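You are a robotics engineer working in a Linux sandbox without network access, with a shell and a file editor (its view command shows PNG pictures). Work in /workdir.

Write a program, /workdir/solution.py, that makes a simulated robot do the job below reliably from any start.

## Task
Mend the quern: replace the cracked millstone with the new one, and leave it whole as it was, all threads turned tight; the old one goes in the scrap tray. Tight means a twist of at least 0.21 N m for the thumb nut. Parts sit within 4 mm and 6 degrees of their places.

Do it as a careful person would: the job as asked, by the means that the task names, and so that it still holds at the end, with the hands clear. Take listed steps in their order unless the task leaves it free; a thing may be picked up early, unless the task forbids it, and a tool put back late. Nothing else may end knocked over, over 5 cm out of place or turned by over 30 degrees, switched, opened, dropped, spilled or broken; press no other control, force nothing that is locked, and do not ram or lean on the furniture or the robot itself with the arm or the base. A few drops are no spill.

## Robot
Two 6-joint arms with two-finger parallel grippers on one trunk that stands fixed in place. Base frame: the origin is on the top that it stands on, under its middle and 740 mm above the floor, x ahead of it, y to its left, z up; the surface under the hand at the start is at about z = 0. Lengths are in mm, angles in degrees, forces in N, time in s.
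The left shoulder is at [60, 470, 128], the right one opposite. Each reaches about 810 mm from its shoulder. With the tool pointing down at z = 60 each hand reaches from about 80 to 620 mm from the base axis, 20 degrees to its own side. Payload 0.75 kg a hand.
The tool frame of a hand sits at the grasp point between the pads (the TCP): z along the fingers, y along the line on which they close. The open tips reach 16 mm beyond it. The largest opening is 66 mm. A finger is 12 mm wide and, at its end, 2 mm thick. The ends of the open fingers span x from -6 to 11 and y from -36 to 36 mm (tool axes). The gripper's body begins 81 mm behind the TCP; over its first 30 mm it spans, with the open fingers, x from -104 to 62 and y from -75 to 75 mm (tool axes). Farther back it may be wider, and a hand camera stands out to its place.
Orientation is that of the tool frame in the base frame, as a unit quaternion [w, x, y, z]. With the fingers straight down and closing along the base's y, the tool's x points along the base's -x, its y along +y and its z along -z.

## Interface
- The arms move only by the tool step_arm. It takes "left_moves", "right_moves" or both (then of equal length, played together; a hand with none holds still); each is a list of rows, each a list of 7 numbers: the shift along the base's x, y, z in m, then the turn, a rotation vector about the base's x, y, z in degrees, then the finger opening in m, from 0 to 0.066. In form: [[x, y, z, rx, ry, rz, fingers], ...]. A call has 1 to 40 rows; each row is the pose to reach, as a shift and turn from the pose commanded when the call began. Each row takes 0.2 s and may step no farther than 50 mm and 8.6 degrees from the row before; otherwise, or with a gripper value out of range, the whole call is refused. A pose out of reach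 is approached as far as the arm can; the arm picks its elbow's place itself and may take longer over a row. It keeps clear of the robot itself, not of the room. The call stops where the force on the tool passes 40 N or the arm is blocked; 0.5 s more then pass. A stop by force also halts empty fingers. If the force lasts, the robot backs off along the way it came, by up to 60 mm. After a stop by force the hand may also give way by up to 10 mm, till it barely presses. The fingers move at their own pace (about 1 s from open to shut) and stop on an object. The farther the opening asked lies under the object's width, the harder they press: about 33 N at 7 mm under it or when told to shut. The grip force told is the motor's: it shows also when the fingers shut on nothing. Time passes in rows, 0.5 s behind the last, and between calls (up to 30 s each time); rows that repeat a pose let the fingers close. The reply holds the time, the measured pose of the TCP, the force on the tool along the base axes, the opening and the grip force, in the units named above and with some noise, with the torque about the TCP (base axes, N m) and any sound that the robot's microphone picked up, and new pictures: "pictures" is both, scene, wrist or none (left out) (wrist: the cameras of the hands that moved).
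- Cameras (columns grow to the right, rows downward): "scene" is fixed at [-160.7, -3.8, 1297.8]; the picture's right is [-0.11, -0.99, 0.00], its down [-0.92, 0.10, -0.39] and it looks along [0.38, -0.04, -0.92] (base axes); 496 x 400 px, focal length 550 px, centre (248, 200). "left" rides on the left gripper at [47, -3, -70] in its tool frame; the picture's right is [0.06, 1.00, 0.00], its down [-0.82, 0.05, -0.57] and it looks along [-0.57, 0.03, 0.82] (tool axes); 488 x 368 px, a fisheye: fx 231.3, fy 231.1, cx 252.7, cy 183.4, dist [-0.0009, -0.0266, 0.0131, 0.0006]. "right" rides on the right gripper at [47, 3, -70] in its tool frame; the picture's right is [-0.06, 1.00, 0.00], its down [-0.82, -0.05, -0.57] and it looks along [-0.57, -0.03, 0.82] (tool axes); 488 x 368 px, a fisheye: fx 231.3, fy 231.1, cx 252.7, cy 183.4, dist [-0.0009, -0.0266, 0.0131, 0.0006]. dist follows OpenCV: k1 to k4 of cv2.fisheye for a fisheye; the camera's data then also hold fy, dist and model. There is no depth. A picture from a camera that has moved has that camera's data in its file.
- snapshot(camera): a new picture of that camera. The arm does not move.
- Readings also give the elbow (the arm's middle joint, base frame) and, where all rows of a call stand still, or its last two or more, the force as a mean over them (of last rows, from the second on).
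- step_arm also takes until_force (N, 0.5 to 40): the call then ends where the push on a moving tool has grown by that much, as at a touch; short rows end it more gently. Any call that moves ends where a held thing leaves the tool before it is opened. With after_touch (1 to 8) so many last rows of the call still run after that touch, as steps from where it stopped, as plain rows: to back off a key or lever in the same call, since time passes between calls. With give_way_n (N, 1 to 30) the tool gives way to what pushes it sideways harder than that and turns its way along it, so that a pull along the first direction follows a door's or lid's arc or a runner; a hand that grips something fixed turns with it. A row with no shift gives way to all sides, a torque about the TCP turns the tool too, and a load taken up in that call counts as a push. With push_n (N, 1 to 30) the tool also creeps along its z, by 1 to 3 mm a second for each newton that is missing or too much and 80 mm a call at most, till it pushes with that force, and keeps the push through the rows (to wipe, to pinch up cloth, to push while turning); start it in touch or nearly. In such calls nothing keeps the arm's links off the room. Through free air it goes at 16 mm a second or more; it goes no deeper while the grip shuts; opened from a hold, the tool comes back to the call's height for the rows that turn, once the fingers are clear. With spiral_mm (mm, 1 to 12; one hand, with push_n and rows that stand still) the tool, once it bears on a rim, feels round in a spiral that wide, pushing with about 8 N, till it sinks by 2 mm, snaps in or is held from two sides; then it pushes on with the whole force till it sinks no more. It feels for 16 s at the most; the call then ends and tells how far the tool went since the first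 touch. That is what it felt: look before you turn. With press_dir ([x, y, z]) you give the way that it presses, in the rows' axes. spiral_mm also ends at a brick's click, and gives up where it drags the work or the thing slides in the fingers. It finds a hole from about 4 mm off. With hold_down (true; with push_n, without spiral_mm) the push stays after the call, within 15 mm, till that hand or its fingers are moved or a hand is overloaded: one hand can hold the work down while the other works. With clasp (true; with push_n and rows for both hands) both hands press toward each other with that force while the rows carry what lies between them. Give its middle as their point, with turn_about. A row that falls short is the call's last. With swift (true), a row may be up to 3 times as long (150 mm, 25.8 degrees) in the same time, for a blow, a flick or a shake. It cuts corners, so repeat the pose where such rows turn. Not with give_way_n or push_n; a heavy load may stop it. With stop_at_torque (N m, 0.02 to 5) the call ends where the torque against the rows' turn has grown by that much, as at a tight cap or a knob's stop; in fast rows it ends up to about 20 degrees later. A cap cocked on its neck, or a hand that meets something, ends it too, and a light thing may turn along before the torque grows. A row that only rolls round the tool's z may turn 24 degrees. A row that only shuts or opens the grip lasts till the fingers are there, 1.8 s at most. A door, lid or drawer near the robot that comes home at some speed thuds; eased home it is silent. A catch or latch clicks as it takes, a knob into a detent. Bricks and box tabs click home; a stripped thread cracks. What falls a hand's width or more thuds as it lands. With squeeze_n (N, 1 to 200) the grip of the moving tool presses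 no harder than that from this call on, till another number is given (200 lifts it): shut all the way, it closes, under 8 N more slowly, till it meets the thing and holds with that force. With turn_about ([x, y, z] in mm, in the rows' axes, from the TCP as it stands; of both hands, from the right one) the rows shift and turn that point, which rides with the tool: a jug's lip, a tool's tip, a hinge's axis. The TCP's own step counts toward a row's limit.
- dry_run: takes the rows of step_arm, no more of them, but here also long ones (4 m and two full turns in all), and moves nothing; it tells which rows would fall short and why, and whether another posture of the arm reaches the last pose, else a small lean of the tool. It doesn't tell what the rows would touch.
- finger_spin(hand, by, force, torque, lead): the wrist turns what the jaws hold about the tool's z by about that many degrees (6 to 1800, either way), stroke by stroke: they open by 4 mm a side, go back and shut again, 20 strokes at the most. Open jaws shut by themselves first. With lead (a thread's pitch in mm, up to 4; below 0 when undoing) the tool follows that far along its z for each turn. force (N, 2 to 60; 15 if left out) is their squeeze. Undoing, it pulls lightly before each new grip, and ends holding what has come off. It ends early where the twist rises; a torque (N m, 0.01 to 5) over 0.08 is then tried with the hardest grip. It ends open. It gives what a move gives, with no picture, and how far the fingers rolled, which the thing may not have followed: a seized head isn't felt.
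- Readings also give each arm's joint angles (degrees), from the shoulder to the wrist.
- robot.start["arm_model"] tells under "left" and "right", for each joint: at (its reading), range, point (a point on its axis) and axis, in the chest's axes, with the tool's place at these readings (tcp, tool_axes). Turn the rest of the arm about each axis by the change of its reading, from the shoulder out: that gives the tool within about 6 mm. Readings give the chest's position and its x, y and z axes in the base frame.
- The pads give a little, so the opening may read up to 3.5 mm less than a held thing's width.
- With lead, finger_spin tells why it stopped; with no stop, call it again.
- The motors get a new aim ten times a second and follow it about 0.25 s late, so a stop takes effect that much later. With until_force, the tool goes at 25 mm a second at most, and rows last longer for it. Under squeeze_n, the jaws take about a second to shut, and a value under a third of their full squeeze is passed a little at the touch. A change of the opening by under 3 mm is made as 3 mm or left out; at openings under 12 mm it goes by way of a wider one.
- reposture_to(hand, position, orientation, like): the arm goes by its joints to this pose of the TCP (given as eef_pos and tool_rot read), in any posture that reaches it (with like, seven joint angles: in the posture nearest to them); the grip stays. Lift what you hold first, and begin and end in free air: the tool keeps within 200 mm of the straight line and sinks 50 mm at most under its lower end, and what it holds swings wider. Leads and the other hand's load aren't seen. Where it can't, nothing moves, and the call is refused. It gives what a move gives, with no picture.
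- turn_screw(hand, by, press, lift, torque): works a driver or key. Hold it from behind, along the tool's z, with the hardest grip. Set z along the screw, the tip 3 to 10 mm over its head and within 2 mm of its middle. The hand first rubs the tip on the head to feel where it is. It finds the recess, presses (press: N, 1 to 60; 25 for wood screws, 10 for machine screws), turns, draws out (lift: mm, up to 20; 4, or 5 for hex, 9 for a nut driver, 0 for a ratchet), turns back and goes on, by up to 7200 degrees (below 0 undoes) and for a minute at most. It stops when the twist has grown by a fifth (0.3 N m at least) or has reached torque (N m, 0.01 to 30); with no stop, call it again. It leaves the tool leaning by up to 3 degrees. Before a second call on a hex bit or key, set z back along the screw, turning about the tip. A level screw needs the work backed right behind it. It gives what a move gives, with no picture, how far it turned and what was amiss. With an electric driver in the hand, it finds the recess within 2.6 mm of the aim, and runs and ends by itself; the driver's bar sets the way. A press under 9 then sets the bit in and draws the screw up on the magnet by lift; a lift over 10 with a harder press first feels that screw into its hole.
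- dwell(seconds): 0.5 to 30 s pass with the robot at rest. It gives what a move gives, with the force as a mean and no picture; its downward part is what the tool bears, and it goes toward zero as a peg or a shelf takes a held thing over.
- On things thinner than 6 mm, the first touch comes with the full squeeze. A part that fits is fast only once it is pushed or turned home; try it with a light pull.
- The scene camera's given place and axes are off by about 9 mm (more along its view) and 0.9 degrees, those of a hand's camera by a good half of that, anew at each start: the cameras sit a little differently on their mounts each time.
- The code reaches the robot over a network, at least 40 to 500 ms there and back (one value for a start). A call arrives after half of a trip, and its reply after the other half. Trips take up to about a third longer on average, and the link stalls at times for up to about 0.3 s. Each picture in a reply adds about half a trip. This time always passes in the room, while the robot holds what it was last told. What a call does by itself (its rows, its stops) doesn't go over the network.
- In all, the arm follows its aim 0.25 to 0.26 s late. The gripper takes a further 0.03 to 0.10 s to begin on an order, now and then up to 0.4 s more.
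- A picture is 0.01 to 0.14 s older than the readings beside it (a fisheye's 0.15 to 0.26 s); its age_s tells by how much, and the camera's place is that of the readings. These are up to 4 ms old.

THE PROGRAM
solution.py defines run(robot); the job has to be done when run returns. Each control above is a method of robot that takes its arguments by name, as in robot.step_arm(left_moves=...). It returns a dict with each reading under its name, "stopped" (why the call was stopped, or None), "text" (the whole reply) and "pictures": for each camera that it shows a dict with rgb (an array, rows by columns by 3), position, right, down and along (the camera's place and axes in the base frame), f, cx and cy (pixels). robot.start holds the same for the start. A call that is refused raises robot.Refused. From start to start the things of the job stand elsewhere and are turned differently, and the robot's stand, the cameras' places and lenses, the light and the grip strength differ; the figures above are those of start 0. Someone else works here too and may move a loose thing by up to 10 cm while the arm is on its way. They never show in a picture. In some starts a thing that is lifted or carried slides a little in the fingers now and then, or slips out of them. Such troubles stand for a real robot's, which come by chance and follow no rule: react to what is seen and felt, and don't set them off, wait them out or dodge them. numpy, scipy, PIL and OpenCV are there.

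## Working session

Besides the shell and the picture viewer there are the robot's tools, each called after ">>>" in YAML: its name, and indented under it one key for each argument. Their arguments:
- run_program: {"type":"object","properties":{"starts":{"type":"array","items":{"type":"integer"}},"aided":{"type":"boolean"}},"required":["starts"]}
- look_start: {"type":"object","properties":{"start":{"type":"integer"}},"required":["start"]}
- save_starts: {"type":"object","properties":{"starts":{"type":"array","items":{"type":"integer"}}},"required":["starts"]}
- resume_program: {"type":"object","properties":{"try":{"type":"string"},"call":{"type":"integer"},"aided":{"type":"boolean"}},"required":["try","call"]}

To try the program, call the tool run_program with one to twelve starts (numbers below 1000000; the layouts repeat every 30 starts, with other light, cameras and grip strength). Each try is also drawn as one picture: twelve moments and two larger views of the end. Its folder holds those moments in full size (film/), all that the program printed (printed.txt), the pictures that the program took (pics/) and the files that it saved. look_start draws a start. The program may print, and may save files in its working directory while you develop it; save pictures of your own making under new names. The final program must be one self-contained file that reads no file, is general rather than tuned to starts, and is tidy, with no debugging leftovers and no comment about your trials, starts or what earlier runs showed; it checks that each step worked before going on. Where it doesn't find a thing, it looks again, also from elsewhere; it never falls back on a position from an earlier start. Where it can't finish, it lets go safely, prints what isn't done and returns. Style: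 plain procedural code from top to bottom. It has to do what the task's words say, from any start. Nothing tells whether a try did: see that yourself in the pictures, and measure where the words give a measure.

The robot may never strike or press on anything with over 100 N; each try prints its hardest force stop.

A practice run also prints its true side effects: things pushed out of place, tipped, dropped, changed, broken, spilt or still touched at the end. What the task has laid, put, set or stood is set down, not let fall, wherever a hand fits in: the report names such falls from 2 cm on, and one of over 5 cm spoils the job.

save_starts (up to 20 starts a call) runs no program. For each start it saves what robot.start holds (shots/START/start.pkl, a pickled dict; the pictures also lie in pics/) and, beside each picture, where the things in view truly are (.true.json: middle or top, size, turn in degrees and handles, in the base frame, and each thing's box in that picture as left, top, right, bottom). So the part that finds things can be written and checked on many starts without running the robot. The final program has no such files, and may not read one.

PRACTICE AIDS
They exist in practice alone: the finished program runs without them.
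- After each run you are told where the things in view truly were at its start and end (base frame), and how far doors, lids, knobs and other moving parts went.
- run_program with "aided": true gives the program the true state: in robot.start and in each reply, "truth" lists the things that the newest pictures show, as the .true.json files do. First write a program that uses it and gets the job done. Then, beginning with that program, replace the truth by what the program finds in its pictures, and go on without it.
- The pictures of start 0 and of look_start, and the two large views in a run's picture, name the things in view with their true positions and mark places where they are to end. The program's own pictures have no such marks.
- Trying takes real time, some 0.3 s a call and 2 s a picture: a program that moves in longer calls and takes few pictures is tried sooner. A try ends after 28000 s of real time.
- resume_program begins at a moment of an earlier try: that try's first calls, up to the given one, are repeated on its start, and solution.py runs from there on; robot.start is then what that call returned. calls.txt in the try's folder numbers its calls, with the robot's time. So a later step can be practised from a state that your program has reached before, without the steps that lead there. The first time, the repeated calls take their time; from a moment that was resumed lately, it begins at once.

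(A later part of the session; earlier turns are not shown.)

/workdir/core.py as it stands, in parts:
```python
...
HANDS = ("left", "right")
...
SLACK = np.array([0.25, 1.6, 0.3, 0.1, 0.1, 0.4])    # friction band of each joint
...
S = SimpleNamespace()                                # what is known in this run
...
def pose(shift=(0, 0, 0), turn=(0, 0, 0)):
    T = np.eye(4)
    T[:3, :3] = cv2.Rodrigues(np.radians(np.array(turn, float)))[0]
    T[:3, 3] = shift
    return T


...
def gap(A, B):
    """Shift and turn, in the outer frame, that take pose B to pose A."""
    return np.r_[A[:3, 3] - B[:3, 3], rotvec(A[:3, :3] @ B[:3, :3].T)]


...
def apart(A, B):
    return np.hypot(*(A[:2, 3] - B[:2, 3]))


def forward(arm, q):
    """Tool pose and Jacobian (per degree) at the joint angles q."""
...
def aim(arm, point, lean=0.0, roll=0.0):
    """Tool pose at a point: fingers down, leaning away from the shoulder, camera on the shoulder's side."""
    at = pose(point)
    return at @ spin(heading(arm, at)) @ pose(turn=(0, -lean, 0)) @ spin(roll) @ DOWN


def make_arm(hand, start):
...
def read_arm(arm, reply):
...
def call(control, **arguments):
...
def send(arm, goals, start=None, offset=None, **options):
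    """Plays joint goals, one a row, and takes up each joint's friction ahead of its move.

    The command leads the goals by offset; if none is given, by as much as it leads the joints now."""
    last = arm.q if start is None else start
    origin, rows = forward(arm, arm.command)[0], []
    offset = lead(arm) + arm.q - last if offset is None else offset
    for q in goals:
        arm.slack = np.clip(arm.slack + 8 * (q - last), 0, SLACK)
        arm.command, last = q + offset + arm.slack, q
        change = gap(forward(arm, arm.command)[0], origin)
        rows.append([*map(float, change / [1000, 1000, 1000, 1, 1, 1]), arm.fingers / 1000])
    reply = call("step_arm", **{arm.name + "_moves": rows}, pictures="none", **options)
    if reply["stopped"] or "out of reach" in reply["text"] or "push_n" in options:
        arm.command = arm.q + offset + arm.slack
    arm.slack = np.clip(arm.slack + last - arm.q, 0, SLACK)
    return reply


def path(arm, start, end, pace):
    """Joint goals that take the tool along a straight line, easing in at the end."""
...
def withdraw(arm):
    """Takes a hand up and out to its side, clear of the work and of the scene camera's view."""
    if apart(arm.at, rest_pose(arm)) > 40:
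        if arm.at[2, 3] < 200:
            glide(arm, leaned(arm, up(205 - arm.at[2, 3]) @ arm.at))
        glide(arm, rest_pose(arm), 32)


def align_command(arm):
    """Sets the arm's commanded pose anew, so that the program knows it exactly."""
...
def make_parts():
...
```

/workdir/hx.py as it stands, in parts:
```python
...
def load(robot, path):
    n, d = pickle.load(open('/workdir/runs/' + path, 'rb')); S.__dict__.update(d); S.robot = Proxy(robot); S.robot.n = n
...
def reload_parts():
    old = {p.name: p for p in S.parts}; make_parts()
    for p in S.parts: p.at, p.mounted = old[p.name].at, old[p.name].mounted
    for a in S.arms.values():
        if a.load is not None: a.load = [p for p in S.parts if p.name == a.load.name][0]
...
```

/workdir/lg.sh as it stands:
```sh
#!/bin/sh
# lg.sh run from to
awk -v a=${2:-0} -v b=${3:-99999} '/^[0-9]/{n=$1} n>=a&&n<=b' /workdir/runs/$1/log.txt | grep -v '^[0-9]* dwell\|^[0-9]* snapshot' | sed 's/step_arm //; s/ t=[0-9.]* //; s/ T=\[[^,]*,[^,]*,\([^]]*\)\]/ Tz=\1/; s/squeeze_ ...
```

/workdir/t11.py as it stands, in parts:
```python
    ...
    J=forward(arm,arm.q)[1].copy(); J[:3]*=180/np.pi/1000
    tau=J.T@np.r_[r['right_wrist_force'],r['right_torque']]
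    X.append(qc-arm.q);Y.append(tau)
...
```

```bash
cd /workdir; head -10 runs/022_start18/printed.txt | cut -c1-200; python3 -c "
import pickle;s=pickle.load(open('shots/18/start.pkl','rb'));print(s['arm_model']['right'])"
```

```text
[0, -3, 0, 0, 0, 0] 3 moved [ 0.1 -1.5  0.3 -0.1 -0.3  0.1] q [ 63.4  37.   38.6  10.2  81.6 159.3] reach 595 z 214.0 [6.0, 11.2, -0.5] None 413.3
    after [ 0.  -0.2  0.4 -0.  -0.2  0.1] [4.6, 9.0, -2.6]
[0, -6, 0, 0, 0, 0] 3 moved [ 0.  -0.8  2.7  0.1 -0.8 -0.3] q [ 63.4  36.1  41.6  10.2  80.5 159.1] reach 591 z 206.0 [-3.1, -7.8, -9.4] stopped in row 3 (right hand): the arm was blocked; the command
    after [-0.   0.  -0.1  0.   0.  -0. ] [-3.5, -7.0, -8.4]
[10, 0, 0, 0, 0, 0] 8 moved [ 9.5  0.3 -0.3 -0.   0.3 -0.2] q [ 72.9  36.4  41.3  10.2  80.8 158.9] reach 591 z 205.0 [-1.0, -4.7, -6.4] None 420.4
    after [-0. -0.  0.  0. -0. -0.] [-0.9, -3.1, -6.2]
[0, 10, -12, 0, 3, 0] 12 moved [  0.1  14.5 -21.   -0.3   7.7   0.9] q [ 73.   50.8  20.3   9.9  88.5 159.9] reach 621 z 172.0 [-0.5, -4.6, -5.9] None 425.6
    after [ 0.   0.1 -0.2 -0.   0.1  0. ] [-1.9, -2.6, -5.6]
[0, -3, 0, 0, 0, 0] 3 moved [ 0.1  2.4  7.3 -0.2 -3.4 -0.7] q [ 73.1  53.3  27.5   9.7  85.2 159.2] reach 618 z 105.0 [-0.4, -2.7, -3.2] stopped in row 3 (right hand): the force on the tool passed its
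    after [ 0.1 -1.3  3.   0.  -2.  -0.6] [2.5, 8.8, 2.3]
{'at': [61.79, 28.48, 0.0, 41.68, 0.21, 110.79, 61.56], 'range': [[-175.0, 175.0], [-104.0, 70.0], [0.0, 0.0], [2.0, 178.0], [-175.0, 175.0], [-105.0, 126.0], [-175.0, 175.0]], 'point': [[60.0, -470.0, -48.0], [60.0, -470.0, 0.0], [60.0, -470.0, 0.0], [152.4, -297.8, 235.3], [241.3, -132.0, 303.2], [285.7, -49.1, 337.1], [284.6, -50.5, 232.4]], 'axis': [[0.0, 0.0, 1.0], [-0.8813, 0.4726, 0.0], [0.0, 0.0, 0.0], [-0.8813, 0.4726, 0.0], [0.4446, 0.829, 0.3394], [-0.8818, 0.4715, 0.0034], [-0.0109, -0.0131, -0.9999]], 'slides': [False, False, False, False, False, False, False], 'tcp': [283.6, -51.7, 137.4], 'tool_axes': [[-0.9999, -0.0044, 0.0101], [-0.0046, 0.9999, -0.013], [-0.0101, -0.0131, -0.9999]]}
```

```bash
cd /workdir; cat > solution.py <<'EOF'
import sys; sys.path.insert(0, '/workdir')
from hx import *
def run(robot):
    load(robot, '021_start18/ck_2.pkl'); reload_parts()
    a = S.arms['right']; a.load = None; a.fingers = 0
    read_arm(a, robot.start); a.command = a.q + np.array([0, -3, -2, 0, -1, 0]); a.slack = SLACK * 0
    def go(d, n, hold=0):
        o = forward(a, a.command)[0]; rows = []
        for k in list(range(1, n + 1)) + [n] * hold:
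            c = gap(forward(a, a.command + np.array(d) * k / n)[0], o); rows.append([*map(float, c / [1000, 1000, 1000, 1, 1, 1]), 0.0])
        q0 = a.q; r = call('step_arm', right_moves=rows, pictures='none'); a.command = a.command + d
        rep(f'{d[1:3]} {n}', r)
        if r['stopped']: a.command = a.q
    def rep(s, r):
        J = forward(a, a.q)[1]; tau = J[:3].T @ a.force * 57.3 / 1000 + J[3:].T @ r['right_torque']
        print(s, 'q', a.q[[1,2,4]], 'lead', (a.command - a.q)[[1,2,4]], 'reach', round(apart(pose(a.points[0]), a.at)), 'z', a.at[2, 3].round(), 'tau', tau[[1,2,4]], str(r['stopped'])[:5], r['time'])
    rep('start', robot.start)
    go([18, 0, 0, 0, 0, 0], 20)
    align_command(a); rep('aligned', call('dwell', seconds=1.0))
    for k in range(7): go([0, -1, 0, 0, 0, 0], 3)
    for k in range(3): go([0, 1.5, 0, 0, 0, 0], 3)
    for k in range(4): go([0, -1.5, 3, 0, -1.5, 0], 3)
    for k in range(3): go([0, -3, 0, 0, 0, 0], 3)
EOF
```

```text
(no output)
```

>>> resume_program:
  try: "021_start18"
  call: 249

```text
start 18: the program crashed; ended at 416 s after 2 calls; force stops 0; side effects: mm stone old is still touched; picture: runs/023_start18/film.png
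truly, at the start (base frame, mm): quern base middle [298.0, 70.0, 75.0], turned -103.0 degrees; millstone middle [213.0, 339.0, 36.0], turned -118.0 degrees; quern crank middle [299.0, 78.0, 140.0], turned -103.0 degrees; thumb nut middle [300.0, 80.0, 130.0], turned -103.0 degrees; cracked millstone middle [300.0, 80.0, 94.0], turned -103.0 degrees; scrap top [276.0, -146.0, 15.0], turned -85.0 degrees; scrap tray middle [276.0, -146.0, 22.0], turned -85.0 degrees; quern board middle [330.0, 52.0, 6.0], turned -85.0 degrees; quern leaflet middle [651.0, 42.0, 133.0], turned -88.0 degrees
truly, at the end (base frame, mm): quern base middle [301.0, 75.0, 75.0], turned -100.0 degrees; millstone middle [213.0, 340.0, 36.0], turned -118.0 degrees; quern crank middle [301.0, 257.0, 36.0], turned 15.0 degrees; thumb nut middle [404.0, 221.0, 18.0], turned 179.0 degrees; cracked millstone middle [167.0, 128.0, 188.0], turned -86.0 degrees; scrap top [276.0, -146.0, 15.0], turned -85.0 degrees; quern board middle [330.0, 52.0, 6.0], turned -85.0 degrees; scrap tray middle [276.0, -146.0, 22.0], turned -85.0 degrees
start q [38.5 38.2 81.9] lead [-3. -2. -1.] reach 597 z 200.0 tau [3.8 3.7 2.1] None 412.0
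[0, 0] 20 q [39.1 37.5 82. ] lead [-3.5 -1.2 -1.1] reach 599 z 199.0 tau [2.8 2.2 1. ] None 415.9
Traceback (most recent call last):
  File "solution.py", line 19, in run
    align_command(a); rep('aligned', call('dwell', seconds=1.0))
    ~~~~~~~~~~~~~^^^
  File "/workdir/core.py", line 357, in align_command
    call("reposture_to", hand=arm.name, position=T[:3, 3].tolist(),
    ~~~~^^^^^^^^^^^^^^^^^^^^^^^^^^^^^^^^^^^^^^^^^^^^^^^^^^^^^^^^^^^
  File "/workdir/core.py", line 206, in call
    reply = getattr(S.robot, control)(**arguments)
  File "/workdir/hx.py", line 16, in f
    r = getattr(s.r, name)(**kw); s.n += 1; s.note(r)
Refused: it found no way there; nothing moved
```

```bash
cd /workdir; sed -i "s/    align_command(a); rep('aligned'/    rep('aligned'/" solution.py
```

```text
(no output)
```

>>> resume_program:
  try: "021_start18"
  call: 249
  aided: true

```text
start 18: the program ran to its end; ended at 440 s after 19 calls; force stops 0; side effects: mm stone old is still touched; picture: runs/024_start18/film.png
truly, at the start (base frame, mm): quern base middle [298.0, 70.0, 75.0], turned -103.0 degrees; millstone middle [213.0, 339.0, 36.0], turned -118.0 degrees; quern crank middle [299.0, 78.0, 140.0], turned -103.0 degrees; thumb nut middle [300.0, 80.0, 130.0], turned -103.0 degrees; cracked millstone middle [300.0, 80.0, 94.0], turned -103.0 degrees; scrap top [276.0, -146.0, 15.0], turned -85.0 degrees; scrap tray middle [276.0, -146.0, 22.0], turned -85.0 degrees; quern board middle [330.0, 52.0, 6.0], turned -85.0 degrees; quern leaflet middle [651.0, 42.0, 133.0], turned -88.0 degrees
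truly, at the end (base frame, mm): quern base middle [301.0, 75.0, 75.0], turned -100.0 degrees; millstone middle [213.0, 340.0, 36.0], turned -118.0 degrees; quern crank middle [301.0, 257.0, 36.0], turned 15.0 degrees; thumb nut middle [404.0, 221.0, 18.0], turned 179.0 degrees; cracked millstone middle [162.0, 89.0, 278.0], turned -94.0 degrees; scrap top [276.0, -146.0, 15.0], turned -85.0 degrees; quern board middle [330.0, 52.0, 6.0], turned -85.0 degrees; scrap tray middle [276.0, -146.0, 22.0], turned -85.0 degrees
start q [38.5 38.2 81.9] lead [-3. -2. -1.] reach 597 z 200.0 tau [3.8 3.7 2.1] None 412.0
[0, 0] 20 q [39.2 37.7 82. ] lead [-3.6 -1.4 -1.1] reach 599 z 197.0 tau [4.2 3.6 1.8] None 415.9
aligned q [39.2 37.5 82.1] lead [-3.7 -1.3 -1.2] reach 599 z 197.0 tau [4.2 3.7 1.9] None 417.6
[-1, 0] 3 q [39.3 38.2 81.6] lead [-4.7 -2.  -0.7] reach 599 z 193.0 tau [ 3.  -0.  -1.8] None 418.8
[-1, 0] 3 q [38.2 38.4 81.9] lead [-4.7 -2.2 -1. ] reach 596 z 202.0 tau [4.2 2.6 0.5] None 420.1
[-1, 0] 3 q [37.3 38.7 81.7] lead [-4.8 -2.5 -0.8] reach 595 z 210.0 tau [ 3.8  1.6 -0.4] None 421.4
[-1, 0] 3 q [35.5 39.7 80.9] lead [-3.9 -3.5 -0. ] reach 593 z 224.0 tau [ 3.2  0.7 -1.1] None 422.9
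[-1, 0] 3 q [35.2 39.3 81.5] lead [-4.6 -3.1 -0.6] reach 591 z 228.0 tau [ 4.4  1.9 -0.3] None 424.1
[-1, 0] 3 q [34.  39.1 81.5] lead [-4.4 -2.9 -0.6] reach 589 z 242.0 tau [ 3.2  0.7 -1.1] None 425.4
[-1, 0] 3 q [32.1 40.3 80.9] lead [-3.6 -4.1 -0. ] reach 585 z 254.0 tau [ 3.2  0.7 -1.1] None 426.7
[1.5, 0] 3 q [32.1 40.4 80.7] lead [-2.  -4.2  0.2] reach 585 z 254.0 tau [3.9 3.3 1.6] None 428.0
[1.5, 0] 3 q [33.7 39.9 81.2] lead [-2.2 -3.7 -0.3] reach 588 z 240.0 tau [4.3 4.2 2.3] None 429.3
[1.5, 0] 3 q [35.  39.7 81.1] lead [-2.  -3.4 -0.2] reach 591 z 229.0 tau [3.  2.5 1.2] None 430.5
[-1.5, 3] 3 q [35.1 41.4 80. ] lead [-3.6 -2.1 -0.6] reach 592 z 218.0 tau [ 2.5  0.8 -0.5] None 431.8
[-1.5, 3] 3 q [35.1 43.8 79.1] lead [-5.  -1.6 -1.2] reach 589 z 204.0 tau [ 2.6 -0.4 -1.8] None 433.1
[-1.5, 3] 3 q [33.3 47.3 77.1] lead [-4.7 -2.1 -0.7] reach 585 z 202.0 tau [ 2.6 -0.5 -1.9] None 434.4
[-1.5, 3] 3 q [31.8 50.2 75.7] lead [-4.8 -2.  -0.8] reach 581 z 201.0 tau [ 2.4 -0.4 -1.5] None 435.6
[-3, 0] 3 q [28.5 50.7 75.6] lead [-4.4 -2.5 -0.7] reach 575 z 231.0 tau [ 3.5  0.7 -1.1] None 436.9
[-3, 0] 3 q [24.8 51.7 75. ] lead [-3.8 -3.5 -0.1] reach 567 z 262.0 tau [ 2.7 -0.1 -1.4] None 438.2
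[-3, 0] 3 q [21.5 52.  75.2] lead [-3.5 -3.8 -0.3] reach 557 z 292.0 tau [ 2.4 -0.2 -1.3] None 439.5
```

```bash
cd /workdir; python3 - <<'EOF'
s=open('solution.py').read()
i=s.index("    for k in range(7)")
s=s[:i]+'''    for k in range(3): go([0, -1, 0, 0, 0, 0], 3)
    for j in range(2):
        go([0, 3.5, -7, 0, 3.5, 0], 10)
        for k in range(4): go([0, -1, 0, 0, 0, 0], 3)
        go([0, 4, 0, 0, 0, 0], 10)
    go([0, -3, 0, 0, 0, 0], 10)
    go([0, -7, 14, 0, -7, 0], 30)
    go([0, -3, 0, 0, 0, 0], 3)
    go([0, -4, 8, 0, -4, 0], 20)
    go([0, -6, 0, 0, 0, 0], 3)
    go([0, 6, 0, 0, 0, 0], 6)
    go([0, -6, 12, 0, -6, 0], 20)
    go([0, -6, 0, 0, 0, 0], 3)
'''
open('solution.py','w').write(s)
EOF
```

```text
(no output)
```

>>> resume_program:
  try: "021_start18"
  call: 249
  aided: true

```text
start 18: the program ran to its end; ended at 467 s after 25 calls; force stops 0; side effects: mm stone old is still touched; picture: runs/025_start18/film.png
truly, at the start (base frame, mm): quern base middle [298.0, 70.0, 75.0], turned -103.0 degrees; millstone middle [213.0, 339.0, 36.0], turned -118.0 degrees; quern crank middle [299.0, 78.0, 140.0], turned -103.0 degrees; thumb nut middle [300.0, 80.0, 130.0], turned -103.0 degrees; cracked millstone middle [300.0, 80.0, 94.0], turned -103.0 degrees; scrap top [276.0, -146.0, 15.0], turned -85.0 degrees; scrap tray middle [276.0, -146.0, 22.0], turned -85.0 degrees; quern board middle [330.0, 52.0, 6.0], turned -85.0 degrees; quern leaflet middle [651.0, 42.0, 133.0], turned -88.0 degrees
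truly, at the end (base frame, mm): quern base middle [301.0, 75.0, 75.0], turned -100.0 degrees; millstone middle [213.0, 340.0, 36.0], turned -118.0 degrees; quern crank middle [301.0, 257.0, 36.0], turned 15.0 degrees; thumb nut middle [404.0, 221.0, 18.0], turned 179.0 degrees; cracked millstone middle [160.0, 64.0, 308.0], turned -87.0 degrees; scrap top [276.0, -146.0, 15.0], turned -85.0 degrees; quern board middle [330.0, 52.0, 6.0], turned -85.0 degrees; scrap tray middle [276.0, -146.0, 22.0], turned -85.0 degrees
0, 0] 20 q [39.2 37.6 81.9] lead [-3.7 -1.4 -1. ] reach 599 z 197.0 tau [2.8 1.9 0.6] None 415.9
aligned q [39.2 37.6 81.9] lead [-3.7 -1.4 -1. ] reach 599 z 197.0 tau [3.6 2.7 1. ] None 417.6
[-1, 0] 3 q [39.4 37.6 82.2] lead [-4.9 -1.4 -1.3] reach 598 z 195.0 tau [ 2.9 -0.2 -2. ] None 418.8
[-1, 0] 3 q [38.3 38.6 81.8] lead [-4.8 -2.3 -0.9] reach 596 z 200.0 tau [ 4.  2. -0.] None 420.1
[-1, 0] 3 q [36.9 39.  81.3] lead [-4.4 -2.8 -0.4] reach 595 z 213.0 tau [ 2.2 -0.6 -2. ] None 421.4
[3.5, -7] 10 q [37.8 33.7 84.1] lead [-1.7 -4.4  0.3] reach 597 z 234.0 tau [3.8 3.6 2.1] None 424.1
[-1, 0] 3 q [38.  32.7 84.8] lead [-2.9 -3.5 -0.4] reach 597 z 237.0 tau [3.9 2.9 1.2] None 425.4
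[-1, 0] 3 q [38.  32.6 84.6] lead [-4.  -3.4 -0.2] reach 597 z 237.0 tau [ 2.7  0.2 -1.4] None 426.6
[-1, 0] 3 q [36.6 33.3 84.7] lead [-3.6 -4.1 -0.3] reach 593 z 247.0 tau [4.1 2.4 0.4] None 427.9
[-1, 0] 3 q [35.6 33.7 84.4] lead [-3.5 -4.4  0. ] reach 592 z 256.0 tau [ 3.8  1.8 -0.2] None 429.2
[4, 0] 10 q [37.8 33.4 84.4] lead [-1.7 -4.2  0. ] reach 596 z 235.0 tau [3.6 3.2 1.8] None 431.9
[3.5, -7] 10 q [40.1 29.1 86.2] lead [-0.5 -6.8  1.7] reach 601 z 236.0 tau [4.1 3.7 2.2] None 434.5
[-1, 0] 3 q [40.7 27.9 86.8] lead [-2.2 -5.7  1.1] reach 602 z 236.0 tau [ 2.2  0.3 -1. ] None 435.8
[-1, 0] 3 q [40.5 28.2 87. ] lead [-2.9 -6.   0.9] reach 601 z 236.0 tau [4.2 2.1 0. ] None 437.1
[-1, 0] 3 q [38.8 29.  86.4] lead [-2.3 -6.8  1.5] reach 598 z 250.0 tau [ 2.1 -0.5 -2.1] None 438.4
[-1, 0] 3 q [38.1 29.1 86.7] lead [-2.6 -6.9  1.2] reach 595 z 255.0 tau [ 3.9  1.8 -0.2] None 439.7
[4, 0] 10 q [41.4 26.4 87.8] lead [-1.9 -4.2  0.1] reach 602 z 236.0 tau [3.9 3.4 2.1] None 442.3
[-3, 0] 10 q [38.9 29.1 86.4] lead [-2.3 -6.9  1.5] reach 598 z 248.0 tau [ 2.6 -0.  -1.8] None 445.0
[-7, 14] 30 q [33.8 39.3 81.4] lead [-4.2 -3.1 -0.5] reach 589 z 243.0 tau [ 2.4 -0.5 -1.9] None 451.7
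[-3, 0] 3 q [29.6 41.2 80.3] lead [-3.1 -5.   0.6] reach 580 z 275.0 tau [ 1.9 -0.5 -1.5] None 453.0
[-4, 8] 20 q [26.2 47.9 77. ] lead [-3.7 -3.7 -0.1] reach 571 z 270.0 tau [ 2.4 -0.4 -1.7] None 457.6
[-6, 0] 3 q [19.5 49.1 77. ] lead [-3.  -4.8 -0.1] reach 550 z 328.0 tau [ 3.5  1.6 -0.3] None 458.9
[6, 0] 6 q [23.9 48.8 76.7] lead [-1.4 -4.6  0.2] reach 565 z 288.0 tau [3.8 3.5 1.5] None 460.8
[-6, 12] 20 q [20.5 59.2 71.4] lead [-4.  -3.  -0.5] reach 553 z 259.0 tau [ 2.9  0.1 -1.2] None 465.5
[-6, 0] 3 q [13.5 60.5 71. ] lead [-3.  -4.2 -0.1] reach 532 z 318.0 tau [ 2.3  0.  -1. ] None 466.8
```

```bash
cd /workdir; f() { ./lg.sh $1 $2 $3 200 | grep -v "truth scrap\|truth crack\|quern seen" | sed 's/tilt=\[[^]]*\] //; s/ change.*//; s/rows=//; s/Tz= *[-0-9.]* //' | cut -c1-130; }; f 021_start11 283 305; echo; f 021_start11 322 349; echo;  f 021_start10 357 385
```

```text
 new millstone seen 0.82 [204.9 219.7 11.5] yaw 102.9 tilt 0.5
284 l 2 at=[205. 217.3 53.3] j7=-20.6 F=[1.2, -0.3, 7.0] w=26.7/32.9
285 l 3 at=[203.2 220.4 59.7] j7=-20.7 F=[0.8, -0.8, -8.3] w=26.7/32.7
286 l 5 at=[203.8 217.5 79. ] j7=-20.6 F=[1.2, -1.0, -8.2] w=26.7/33.1
 new millstone seen 0.80 [203.8 219.7 37.3] yaw 103.0 tilt 0.5
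289 l 6 at=[204.1 217.4 183.5] j7=-20.9 F=[0.2, -0.2, -2.5] w=0.0/22.8 STOPPED stopped in row 5 (left hand): the held thing left t
290 l 2 at=[204.2 217.3 184. ] j7=-20.9 F=[-0.4, 0.1, -0.1] w=51.9/0.1
291 l 4 at=[203.5 218. 210. ] j7=-20.8 F=[0.2, -0.2, -1.1] w=51.9/0.1
 new millstone seen 0.79 [205.3 221.8 11.6] yaw 98.9 tilt 0.6
 stone turn [(100, np.float64(22.2)), (-140, np.float64(13.7)), (-20, np.float64(17.7))]
294 l 6 at=[208.6 214.6 137.7] j7=-24.3 F=[-0.9, 0.3, 2.4] w=51.9/0.0
 new millstone seen 0.86 [205. 221.1 11.5] yaw 98.9 tilt 0.4
 stone turn [(99, np.float64(33.1)), (-141, np.float64(14.0)), (-21, np.float64(15.4))]
297 l 5 at=[205.4 215.7 74.1] j7=-24.8 F=[-0.4, 0.3, 1.7] w=51.9/0.0
 new millstone seen 0.76 [204.7 220.5 11.6] yaw 99.0 tilt 0.4
 stone turn [(99, np.float64(22.1)), (-141, np.float64(11.6)), (-21, np.float64(8.3))]
300 l 4 at=[204.9 216.8 51.8] j7=-23.3 F=[-3.2, 3.0, 22.2] w=51.7/0.0
301 l 2 at=[205.1 216.4 51.9] j7=-24.8 F=[0.2, 0.6, 12.8] w=52.1/0.1
302 l 2 at=[205. 216.8 52. ] j7=-24.5 F=[1.4, -4.3, 6.9] w=51.9/0.0
303 l 2 at=[204.4 219.4 52.4] j7=-24.0 F=[-0.3, -0.6, 0.0] w=51.9/0.1
304 l 2 at=[203.7 220.1 52.6] j7=-24.0 F=[-0.2, 2.0, 0.0] w=51.9/0.0
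305 l 2 at=[203.8 219.6 53.3] j7=-24.3 F=[-1.8, 1.1, 0.9] w=51.9/0.1

322 l 15 at=[278. 47.8 206.5] j7=150.9 F=[-3.1, 4.6, -8.2] w=26.7/33.3
323 l 2 at=[277.4 46. 194.7] j7=152.7 F=[-3.0, 4.9, -6.9] w=26.7/32.8
 new millstone seen 0.78 [278. 43.5 151.4] yaw -83.5 tilt 0.4
326 l 7 at=[279.5 -20. 191.3] j7=155.4 F=[-4.2, 8.6, -8.2] w=26.7/32.9
327 l 3 at=[281.1 -23.7 187.9] j7=155.5 F=[-3.6, 8.3, -7.8] w=26.7/33.0
328 l 2 at=[284.1 -24.8 188.2] j7=155.4 F=[-4.5, 7.9, -8.5] w=26.7/32.5
 new millstone seen 0.77 [284.6 -27.3 145. ] yaw -84.2 tilt 0.4
 hover [-0.9 -0. -0.9 0.2 0.3 0.2]
331 l 2 at=[284.9 -25.9 187.9] j7=155.5 F=[0.6, 0.2, -3.3] w=26.7/32.7
332 l 2 at=[284.6 -24.4 182.5] j7=155.4 F=[-2.3, 6.2, -6.6] w=26.7/33.2
333 l 2 at=[283.7 -24.9 181.6] j7=155.6 F=[2.8, -6.7, -2.7] w=26.7/33.1
334 l 2 at=[284.1 -26.3 179. ] j7=155.7 F=[5.2, -8.1, 0.9] w=26.7/32.9
335 l 2 at=[284.1 -26.3 179.1] j7=155.7 F=[1.2, -2.3, -4.9] w=26.7/33.2
 new millstone seen 0.76 [284.2 -28.6 136.2] yaw -83.7 tilt 0.1
 slip_on 0 True 71.25766539145992
 truth millstone [286.0, -28.0, 166.0] yaw -84.0 tilt 0
 truth quern crank [434.0, -136.0, 36.0] yaw -90.0 tilt 0
 truth thumb nut [384.0, -240.0, 18.0] yaw 155.0 tilt 0
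 truth quern base [286.0, -36.0, 75.0] yaw -84.0 tilt 0
338push_n=5 spiral_mm=3 press_dir=[0, 0, -1] l 2 at=[282.6 -23.2 109.9] j7=154.8 F=[-1.0, 3.3, -6.5] w=26.7/32.7 # the left tool w
339 l 2 at=[283.5 -24.5 107.6] j7=154.8 F=[1.3, -1.4, -3.6] w=26.7/32.8
340 l 2 at=[283.5 -24.5 107.6] j7=154.8 F=[1.4, -2.9, -2.3] w=26.7/33.2
341 l 2 at=[283.5 -24.5 107.5] j7=154.9 F=[1.1, 1.0, 0.5] w=26.7/32.5
342 l 2 at=[283.5 -24.6 107.5] j7=154.9 F=[-4.3, 11.5, 7.7] w=26.7/32.7
343 l 2 at=[283.5 -24.6 107.5] j7=154.8 F=[-2.6, 8.0, -1.2] w=26.7/33.2
 new millstone seen 0.72 [283.6 -26.8 64.5] yaw -84.0 tilt 0.2
 slip_on 1 False -0.28414611807541235
 truth millstone [285.0, -26.0, 94.0] yaw -84.0 tilt 0
 truth quern crank [434.0, -136.0, 36.0] yaw -90.0 tilt 0
 truth thumb nut [384.0, -240.0, 18.0] yaw 155.0 tilt 0
 truth quern base [286.0, -35.0, 75.0] yaw -84.0 tilt 0
346 l 2 at=[283.7 -25. 107.6] j7=154.8 F=[-2.0, 3.3, -0.1] w=51.7/0.1
347 l 5 at=[281.8 -20.8 150.8] j7=155.4 F=[-1.0, 3.4, -2.0] w=51.7/0.0
 new millstone seen 0.75 [283.6 -26.7 64.9] yaw -84.0 tilt 0.0
 truth quern base [286.0, -35.0, 75.0] yaw -84.0 tilt 0
 truth millstone [285.0, -26.0, 94.0] yaw -84.0 tilt 0
 truth quern crank [434.0, -136.0, 36.0] yaw -90.0 tilt 0
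 truth thumb nut [384.0, -240.0, 18.0] yaw 155.0 tilt 0
 CHECKPOINT 4 349

 crank seen 0.85 [163.8 203.7 12.1] yaw -78.4 tilt 0.8
358 l 6 at=[167.1 198.7 114.1] j7=-7.6 F=[-0.3, -0.4, 1.7] w=52.3/0.2
 crank seen 0.80 [163.9 202.7 11.6] yaw -78.3 tilt 0.6
361 l 5 at=[163.3 199.1 51.1] j7=-6.6 F=[0.4, -0.7, 1.6] w=52.3/0.0
 crank seen 0.64 [164. 202. 10.8] yaw -78.7 tilt 1.1
364 l 4 at=[163.3 201. 27.1] j7=-8.9 F=[-4.2, 4.8, 23.3] w=51.9/0.1
365 l 2 at=[163.5 201.1 27.3] j7=-8.7 F=[-1.7, 1.9, 8.2] w=51.9/0.1
366 l 2 at=[163.6 201. 27.4] j7=-9.3 F=[-0.8, 0.2, 3.9] w=52.3/0.1
367 l 2 at=[164.6 199.2 27.6] j7=-9.7 F=[0.0, -0.9, -0.6] w=52.3/0.0
368 l 2 at=[164.8 199.7 27.5] j7=-9.7 F=[0.1, -0.5, -2.2] w=52.3/0.0
369 l 2 at=[164.5 201.9 27.8] j7=-8.8 F=[-0.4, -0.1, -2.5] w=52.3/0.2
 crank seen 0.69 [164.2 202. 10.4] yaw -78.6 tilt 0.7
372 l 2 at=[164.3 201. 28.6] j7=-8.0 F=[-0.3, 0.0, -1.7] w=52.3/0.0
373 l 2 at=[164.9 198. 30. ] j7=-8.0 F=[0.7, -1.2, -2.1] w=52.3/0.1
374 l 2 at=[164.2 199.8 28.3] j7=-7.9 F=[-0.9, 3.0, 0.2] w=52.3/0.1
 crank seen 0.71 [163.9 202.6 11.4] yaw -78.5 tilt 0.7
377 l 2 at=[164.1 199. 27.8] j7=-8.1 F=[-1.4, 2.7, -0.4] w=29.6/33.1
378 l 3 at=[164.4 199.2 35.4] j7=-8.2 F=[-0.3, -0.2, -4.7] w=29.6/33.5
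379 l 5 at=[163.7 200.3 55.2] j7=-7.8 F=[-0.1, -0.9, -3.5] w=29.6/33.2
 crank seen 0.72 [162.8 203.1 38.6] yaw -77.6 tilt 0.4
382 l 6 at=[161.5 204.7 179.4] j7=-7.6 F=[0.1, 0.3, -4.9] w=29.6/33.7
383 l 11 at=[291.6 82.2 184.2] j7=-45.6 F=[-3.1, 3.7, -3.7] w=29.6/33.2
384 l 2 at=[293.3 80.2 172.2] j7=-46.7 F=[-1.4, 1.7, -1.4] w=29.6/33.0
```

```bash
cd /workdir; f() { ./lg.sh $1 $2 $3 200 | grep -v "truth scrap\|truth crack\|quern seen\|truth thumb\|new mill" | sed 's/tilt=\[[^]]*\] //; s/ change.*//; s/rows=//; s/Tz= *[-0-9.]* //' | cut -c1-130; };  f 021_start10 385 409; grep -n "truth quern base" runs/021_start10/log.txt | awk '{print $5,$6,$9}' | uniq | tr '\n' ';'; echo; grep -n "truth quern base" runs/021_start11/log.txt | awk '{print $5,$6,$9}' | uniq | tr '\n' ';'; echo; f 021_start4 462 490
```

```text
 crank seen 0.68 [294.2 82.5 153.4] yaw -107.3 tilt 1.3
387 l 2 at=[292.3 83. 167.7] j7=-46.5 F=[-3.3, 4.1, -4.0] w=29.6/32.3
388 l 3 at=[292.9 82.2 165.4] j7=-46.4 F=[0.8, -0.3, 0.4] w=29.6/32.9
389 l 2 at=[291.9 81.5 161.2] j7=-46.4 F=[0.4, -0.9, 0.1] w=29.6/33.2
 crank seen 0.71 [292.6 84.3 143.2] yaw -106.7 tilt 0.3
 hover [-0.3 0.2 0.4 0.2 0.1 -0.1]
392 l 3 at=[290.6 82.9 153.6] j7=-46.4 F=[-0.4, -0.5, -0.5] w=29.6/33.3
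393 l 2 at=[290.7 82.8 149.3] j7=-46.3 F=[0.9, 0.7, 0.0] w=29.6/33.1
394 l 2 at=[290.8 82.9 144.2] j7=-46.9 F=[-0.5, 1.0, -0.7] w=29.6/33.1
395 l 2 at=[291.6 82. 144.2] j7=-46.6 F=[0.4, -2.1, -1.8] w=29.6/32.8
 crank seen 0.69 [292.1 84.8 126.6] yaw -106.7 tilt 0.3
 hover [ 0.3 -0.5 1.3 -0.2 -0.2 0. ]
398 l 2 at=[293.8 81.4 143.7] j7=-46.5 F=[2.2, -4.0, -1.0] w=29.6/33.0
399 l 2 at=[291.8 81. 141. ] j7=-46.3 F=[2.1, -3.6, -0.3] w=29.6/33.3
400 l 2 at=[290.6 80.9 136.7] j7=-46.3 F=[-0.1, -1.4, 0.2] w=29.6/33.3
401 l 2 at=[291.3 82.1 132.1] j7=-46.6 F=[0.2, -2.0, 0.0] w=29.6/33.0
402 l 2 at=[291.6 81.8 130.8] j7=-46.6 F=[-0.6, 0.0, 11.0] w=29.6/33.0
403 l 2 at=[291.6 81.7 130.8] j7=-46.6 F=[0.3, -0.2, 9.7] w=29.6/33.7
 crank seen 0.71 [292.1 84.4 112.9] yaw -106.7 tilt 0.4
 slip_on 0 True -0.8863968880282727
 truth millstone [293.0, 84.0, 94.0] yaw -107.0 tilt 0
 truth quern crank [292.0, 82.0, 140.0] yaw -107.0 tilt 1
 truth quern base [290.0, 74.0, 75.0] yaw -108.0 tilt 0
406 l 2 at=[291.3 81.7 130.3] j7=-46.6 F=[-0.7, 0.6, 1.2] w=52.6/0.0
407 l 4 at=[291.3 82.6 171.2] j7=-46.5 F=[0.0, -0.5, -2.5] w=52.6/0.0
 crank seen 0.74 [292.4 84.4 112.7] yaw -106.6 tilt 0.1
 truth quern base [290.0, 74.0, 75.0] yaw -108.0 tilt 0
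 truth millstone [293.0, 84.0, 94.0] yaw -107.0 tilt 0
 truth quern crank [292.0, 82.0, 140.0] yaw -107.0 tilt 0
 CHECKPOINT 5 409
[293.0, 71.0, -107.0;[293.0, 72.0, -107.0;[292.0, 72.0, -107.0;[290.0, 74.0, -108.0;[291.0, 74.0, -108.0;[290.0, 74.0, -108.0;[290.0, 75.0, -108.0;[288.0, 77.0, -109.0;[287.0, 77.0, -109.0;[284.0, 77.0, -111.0;
[288.0, -32.0, -83.0;[288.0, -34.0, -84.0;[287.0, -34.0, -84.0;[286.0, -36.0, -84.0;[286.0, -35.0, -84.0;[285.0, -35.0, -84.0;[286.0, -35.0, -84.0;[286.0, -38.0, -86.0;[286.0, -39.0, -86.0;
462 r 5 at=[ 261.9 -210.5 208.8] j7=-4.6 F=[0.8, 0.0, -3.0] w=52.3/0.0
463 r 11 at=[ 285. -442.8 260.6] j7=-21.2 F=[-1.0, -0.1, -1.4] w=52.3/0.1
464 l 20 at=[237.2 310. 205.9] j7=-30.1 F=[0.4, -0.2, 1.5] w=52.5/0.0
465 l 20 at=[182.7 181.7 145.8] j7=-68.8 F=[-0.4, 3.3, -0.3] w=52.5/0.0
466 l 6 at=[164.8 143.1 120.2] j7=-82.9 F=[-1.0, 3.8, -0.5] w=52.5/0.0
469 l 5 at=[165.8 139.8 198.2] j7=-83.2 F=[0.3, -0.4, -1.8] w=52.5/0.3
470 l 20 at=[243. 321. 235.9] j7=-27.6 F=[1.4, -2.1, 0.6] w=52.5/0.1
471 l 13 at=[289.2 442.4 253.6] j7=-1.8 F=[-2.8, 0.3, -2.8] w=52.5/0.0
474 l 20 at=[237.4 312.1 207.6] j7=-29.6 F=[0.0, 0.1, 2.4] w=52.5/0.0
475 l 20 at=[181.8 183.4 152.4] j7=-67.7 F=[-1.7, 3.6, 0.0] w=52.5/0.0
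476 l 6 at=[164.6 142.7 134.8] j7=-81.9 F=[-0.5, 2.6, -0.6] w=52.5/0.0
 stone turn [(0, np.float64(-1.9)), (120, np.float64(-7.6)), (-120, np.float64(-4.7))]
479 l 20 at=[169.1 140.5 137.8] j7=33.6 F=[0.1, -3.4, 0.3] w=52.5/0.0
480 l 4 at=[169.9 141.3 138.3] j7=57.4 F=[1.8, -3.9, 0.7] w=52.5/0.1
481 l 6 at=[171.4 143.2 75.4] j7=58.6 F=[-0.2, -0.6, 1.6] w=52.5/0.1
484 l 4 at=[171.3 145.7 134.6] j7=57.8 F=[0.3, -0.8, -3.4] w=52.5/0.1
 stone turn [(101, np.float64(23.1)), (-139, np.float64(17.2)), (-20, np.float64(22.0))]
487 l 20 at=[162.6 142.4 138.1] j7=-43.9 F=[-0.3, 2.1, -0.8] w=52.5/0.0 # left hand out of reach, approached as far as the arm can
488 l 4 at=[162.6 142.3 138.2] j7=-43.9 F=[0.2, 2.8, -0.8] w=52.5/0.1 # left hand out of reach, approached as far as the arm can: 
489 l 10 at=[162.6 142.3 138.2] j7=-44.0 F=[-0.5, 1.7, 0.5] w=52.5/0.1 # left hand out of reach, approached as far as the arm can:
```

```bash
cd /workdir; grep -n "STOPPED" runs/021_start10/log.txt | cut -c1-200;  ./lg.sh 021_start10 336 356 | cut -c1-150 | grep -v "quern seen"; ./lg.sh 021_start4 466 487 400 | grep "millstone\|# " | cut -c1-420; export OMP_NUM_THREADS=1; python3 vw.py 021_start4 468 478 483 486 -o -s 1.4
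```

```text
337:252 step_arm t=399.5  r rows=13 at=[308.3  -1.9 125.4] tilt=[11.1 -7.7] j7=6.1 F=[-2.9, -4.5, -6.4] T=[0.08, -0.1, -0.01] w=25.7/33.0 STOPPED stopped in row 10 (right hand): the arm was blocked; t
485:353 step_arm t=518.5  l rows=6 at=[174.9 205.1 155.1] tilt=[0.3 0.2] j7=-20.9 F=[-0.1, -1.1, -2.6] T=[-0.13, -0.01, -0.02] w=0.0/23.7 STOPPED stopped in row 5 (left hand): the held thing left the 
742:525 step_arm t=750.3 stop_at_torque=0.15 l rows=32 at=[285.8  86.6 142.6] tilt=[0.  0.3] j7=-118.3 F=[-0.5, 1.9, 0.5] T=[0.07, 0.09, -0.15] w=28.1/33.1 STOPPED stopped in row 25 (left hand): the t
 crank seen 0.78 [177.1 208.3 10.8] yaw -89.4 tilt 0.4 change [-0.3 0.4 0.6 -0. 0.3 0.1]
338 l rows=6 at=[176.4 207. 53.8] tilt=[0.5 0. ] j7=-21.0 F=[-0.4, -0.9, 2.5] Tz= -0.03 w=51.9/0.1
 crank seen 0.71 [177.1 207.9 10. ] yaw -89.6 tilt 0.6 change [ 0. -0.5 -0.8 0.2 -0.1 -0.2]
341 l rows=5 at=[176.4 206.8 27.5] tilt=[0.8 0.2] j7=-20.7 F=[0.1, -0.2, 1.8] Tz= 0.0 w=51.9/0.1
342 l rows=2 at=[176.9 207.2 26.8] tilt=[0.8 0.1] j7=-20.5 F=[-1.2, 0.0, 4.0] Tz= 0.0 w=51.9/0.1
343 l rows=2 at=[176.9 207.1 26.8] tilt=[0.9 0.2] j7=-20.6 F=[-1.7, 4.8, 5.9] Tz= 0.07 w=51.9/0.2
344 l rows=2 at=[176.6 206.5 27.2] tilt=[0.7 0.4] j7=-21.4 F=[-1.1, 3.7, 2.8] Tz= 0.01 w=51.9/0.0
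345 l rows=2 at=[176.5 205.7 27.4] tilt=[0.7 0.5] j7=-21.8 F=[-0.7, 4.0, 0.2] Tz= -0.05 w=51.9/0.1
 crank seen 0.68 [177.3 208.2 11.3] yaw -89.4 tilt 0.4 change [ 0.2 0.3 1.3 -0.2 -0.1 0.2]
348 l rows=2 at=[175.8 204.4 27.7] tilt=[0.8 0.4] j7=-21.1 F=[-1.8, 2.4, -0.4] Tz= -0.03 w=29.6/33.1
349 l rows=3 at=[176.3 204.3 38.2] tilt=[0.4 0.4] j7=-21.5 F=[0.1, -0.1, -5.4] Tz= 0.0 w=29.6/33.4
350 l rows=4 at=[176.1 204.4 54.4] tilt=[0.5 0.3] j7=-21.4 F=[0.3, -0.4, -4.9] Tz= -0.02 w=29.6/33.0
 crank seen 0.68 [176.1 207.6 37.7] yaw -89.0 tilt 0.3 change [-1.7 -0.3 -0.6 -0.2 0. 0.5]
353 l rows=6 at=[174.9 205.1 155.1] tilt=[0.3 0.2] j7=-20.9 F=[-0.1, -1.1, -2.6] Tz= -0.02 w=0.0/23.7 STOPPED stopped in row 5 (left hand): the held t
354 l rows=2 at=[174.7 205. 155.4] tilt=[0.3 0.2] j7=-20.9 F=[-1.0, 2.4, -1.0] Tz= 0.01 w=52.3/0.1
355 l rows=3 at=[174.7 205.9 180.7] tilt=[1. 0.6] j7=-21.0 F=[0.1, -0.6, -1.3] Tz= 0.02 w=52.3/0.0
 new millstone seen 0.45 [163.7 145.6 12.2] yaw 12.2 tilt 2.5 change [ -7.8 0.6 1.2 2.2 1.8 -89.6]
 new millstone spotted 0.63 [171.2 144.9 11. ] yaw 102.3 tilt 0.0
 new millstone seen 0.53 [169.9 144.6 9.4] yaw 48.5 tilt 3.1 change [ -1.3 -0.3 -1.6 1.6 -2.9 -53.8]
 new millstone seen 0.42 [170.3 145.1 11.9] yaw 74.8 tilt 6.1 change [ 0.3 0.5 2.7 -6.7 -1.9 74.4]
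 new millstone seen 0.59 [170. 145.5 10.8] yaw 101.2 tilt 8.1 change [ 0.1 0.9 1.6 -8.2 -5.1 100.6]
487 l rows=20 at=[162.6 142.4 138.1] tilt=[ 1.9 -7. ] j7=-43.9 F=[-0.3, 2.1, -0.8] Tz= 0.03 w=52.5/0.0 # left hand out of reach, approached as far as the arm can: row 20 (row 20: the arm would meet the robot's body; short by 0.0 mm and 9.0 degrees)
```

View /workdir/v/a.png

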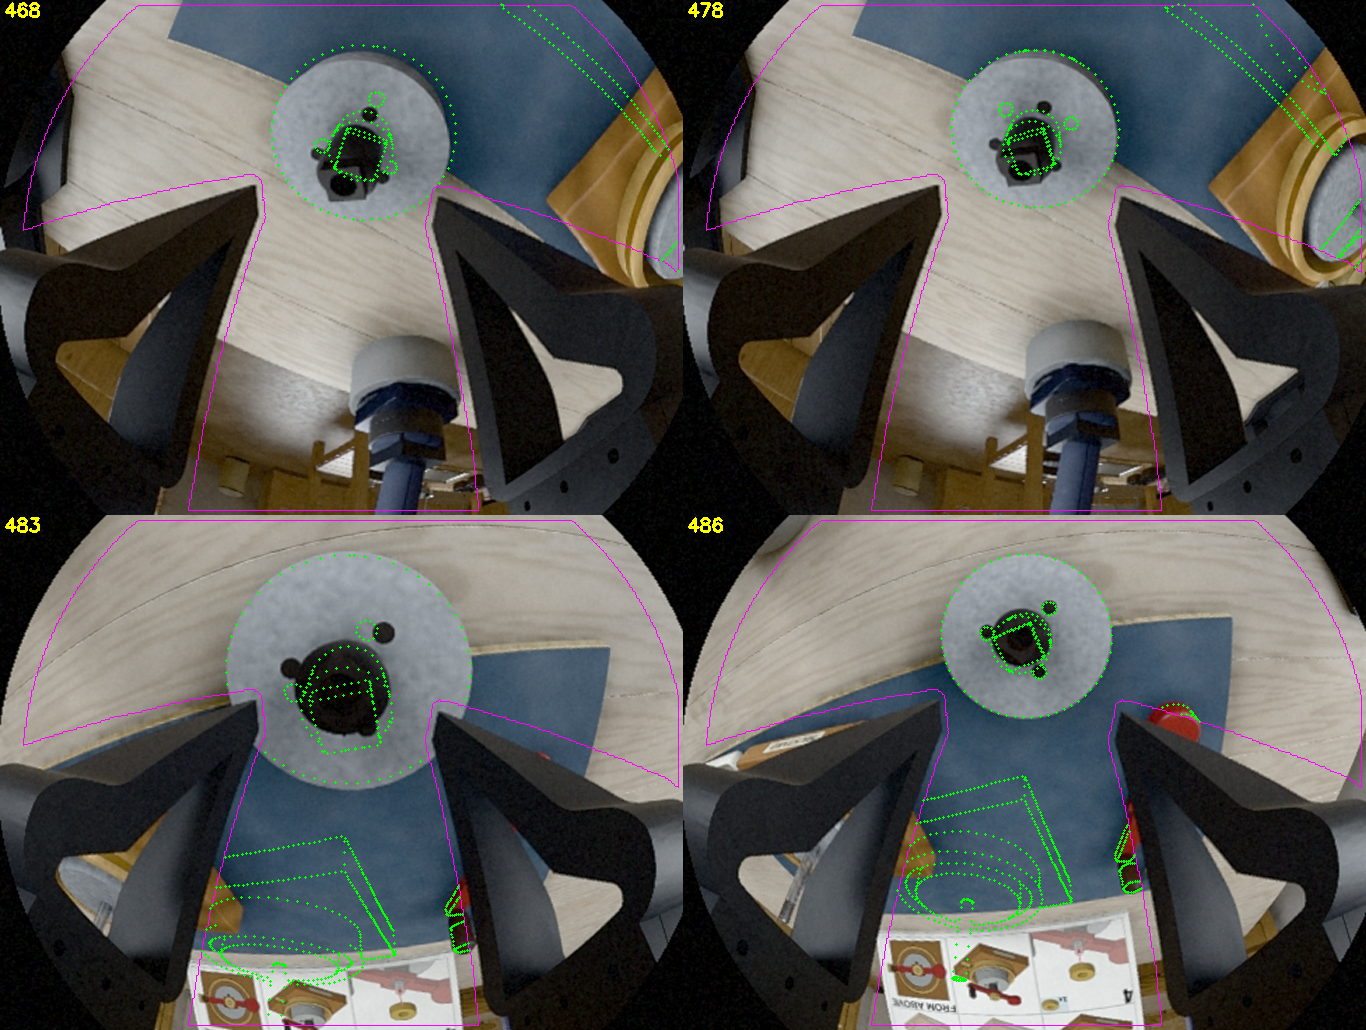

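View /workdir/runs/021_start4/film.png

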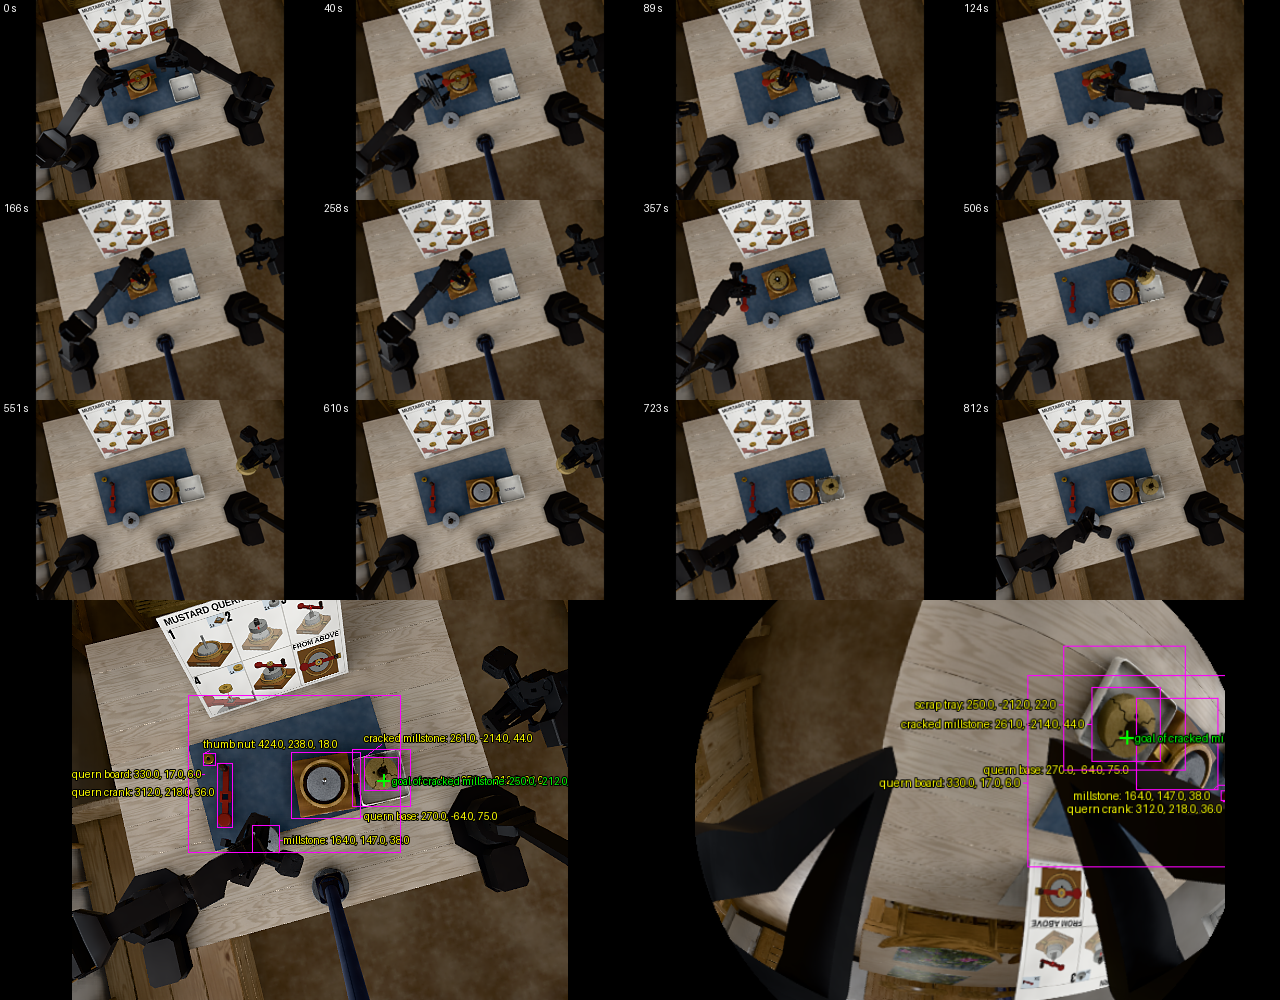

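```bash
cd /workdir; cat > solution.py <<'EOF'
import sys; sys.path.insert(0, '/workdir')
from hx import *
import re
def run(robot):
    S.robot = robot; S.arms = {h: make_arm(h, robot.start) for h in HANDS}; make_parts()
    for a in S.arms.values(): withdraw(a)
    a = S.arms['left']; o = forward(a, a.command)[0]
    def rows(Ts): return [[*map(float, gap(T, o) / [1000, 1000, 1000, 1, 1, 1]), 0.052] for T in Ts]
    r = robot.dry_run(left_moves=rows([aim(a, (163, 142, 138), 0, k) for k in (0, 45, 90, 135, 160)])); print({k: v for k, v in r.items() if k != 'text'}.keys(), r['text'])
    out = []
    for p in [(163,142,138),(163,142,55),(163,142,220),(117,173,55),(117,173,138),(130,130,138),(200,100,138),(160,60,138),(200,0,138),(240,0,138),(120,230,138),(163,200,138), (213,339,138), (213,339,55)]:
        s = ''
        for k in range(-160, 161, 20):
            T = aim(a, p, 0, k)
            t = robot.dry_run(left_moves=rows([aim(a, (260, 300, 220), 0, k / 2), aim(a, (260, 300, 220), 0, k), T]))['text']
            s += '#' if 'body' in t else '?' if 'short' in t and 'by' in t else '.'
            out.append((p, k, T, t))
        print(p, s)
    pickle.dump(out, open('dry.pkl', 'wb'))
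EOF
```

```text
(no output)
```

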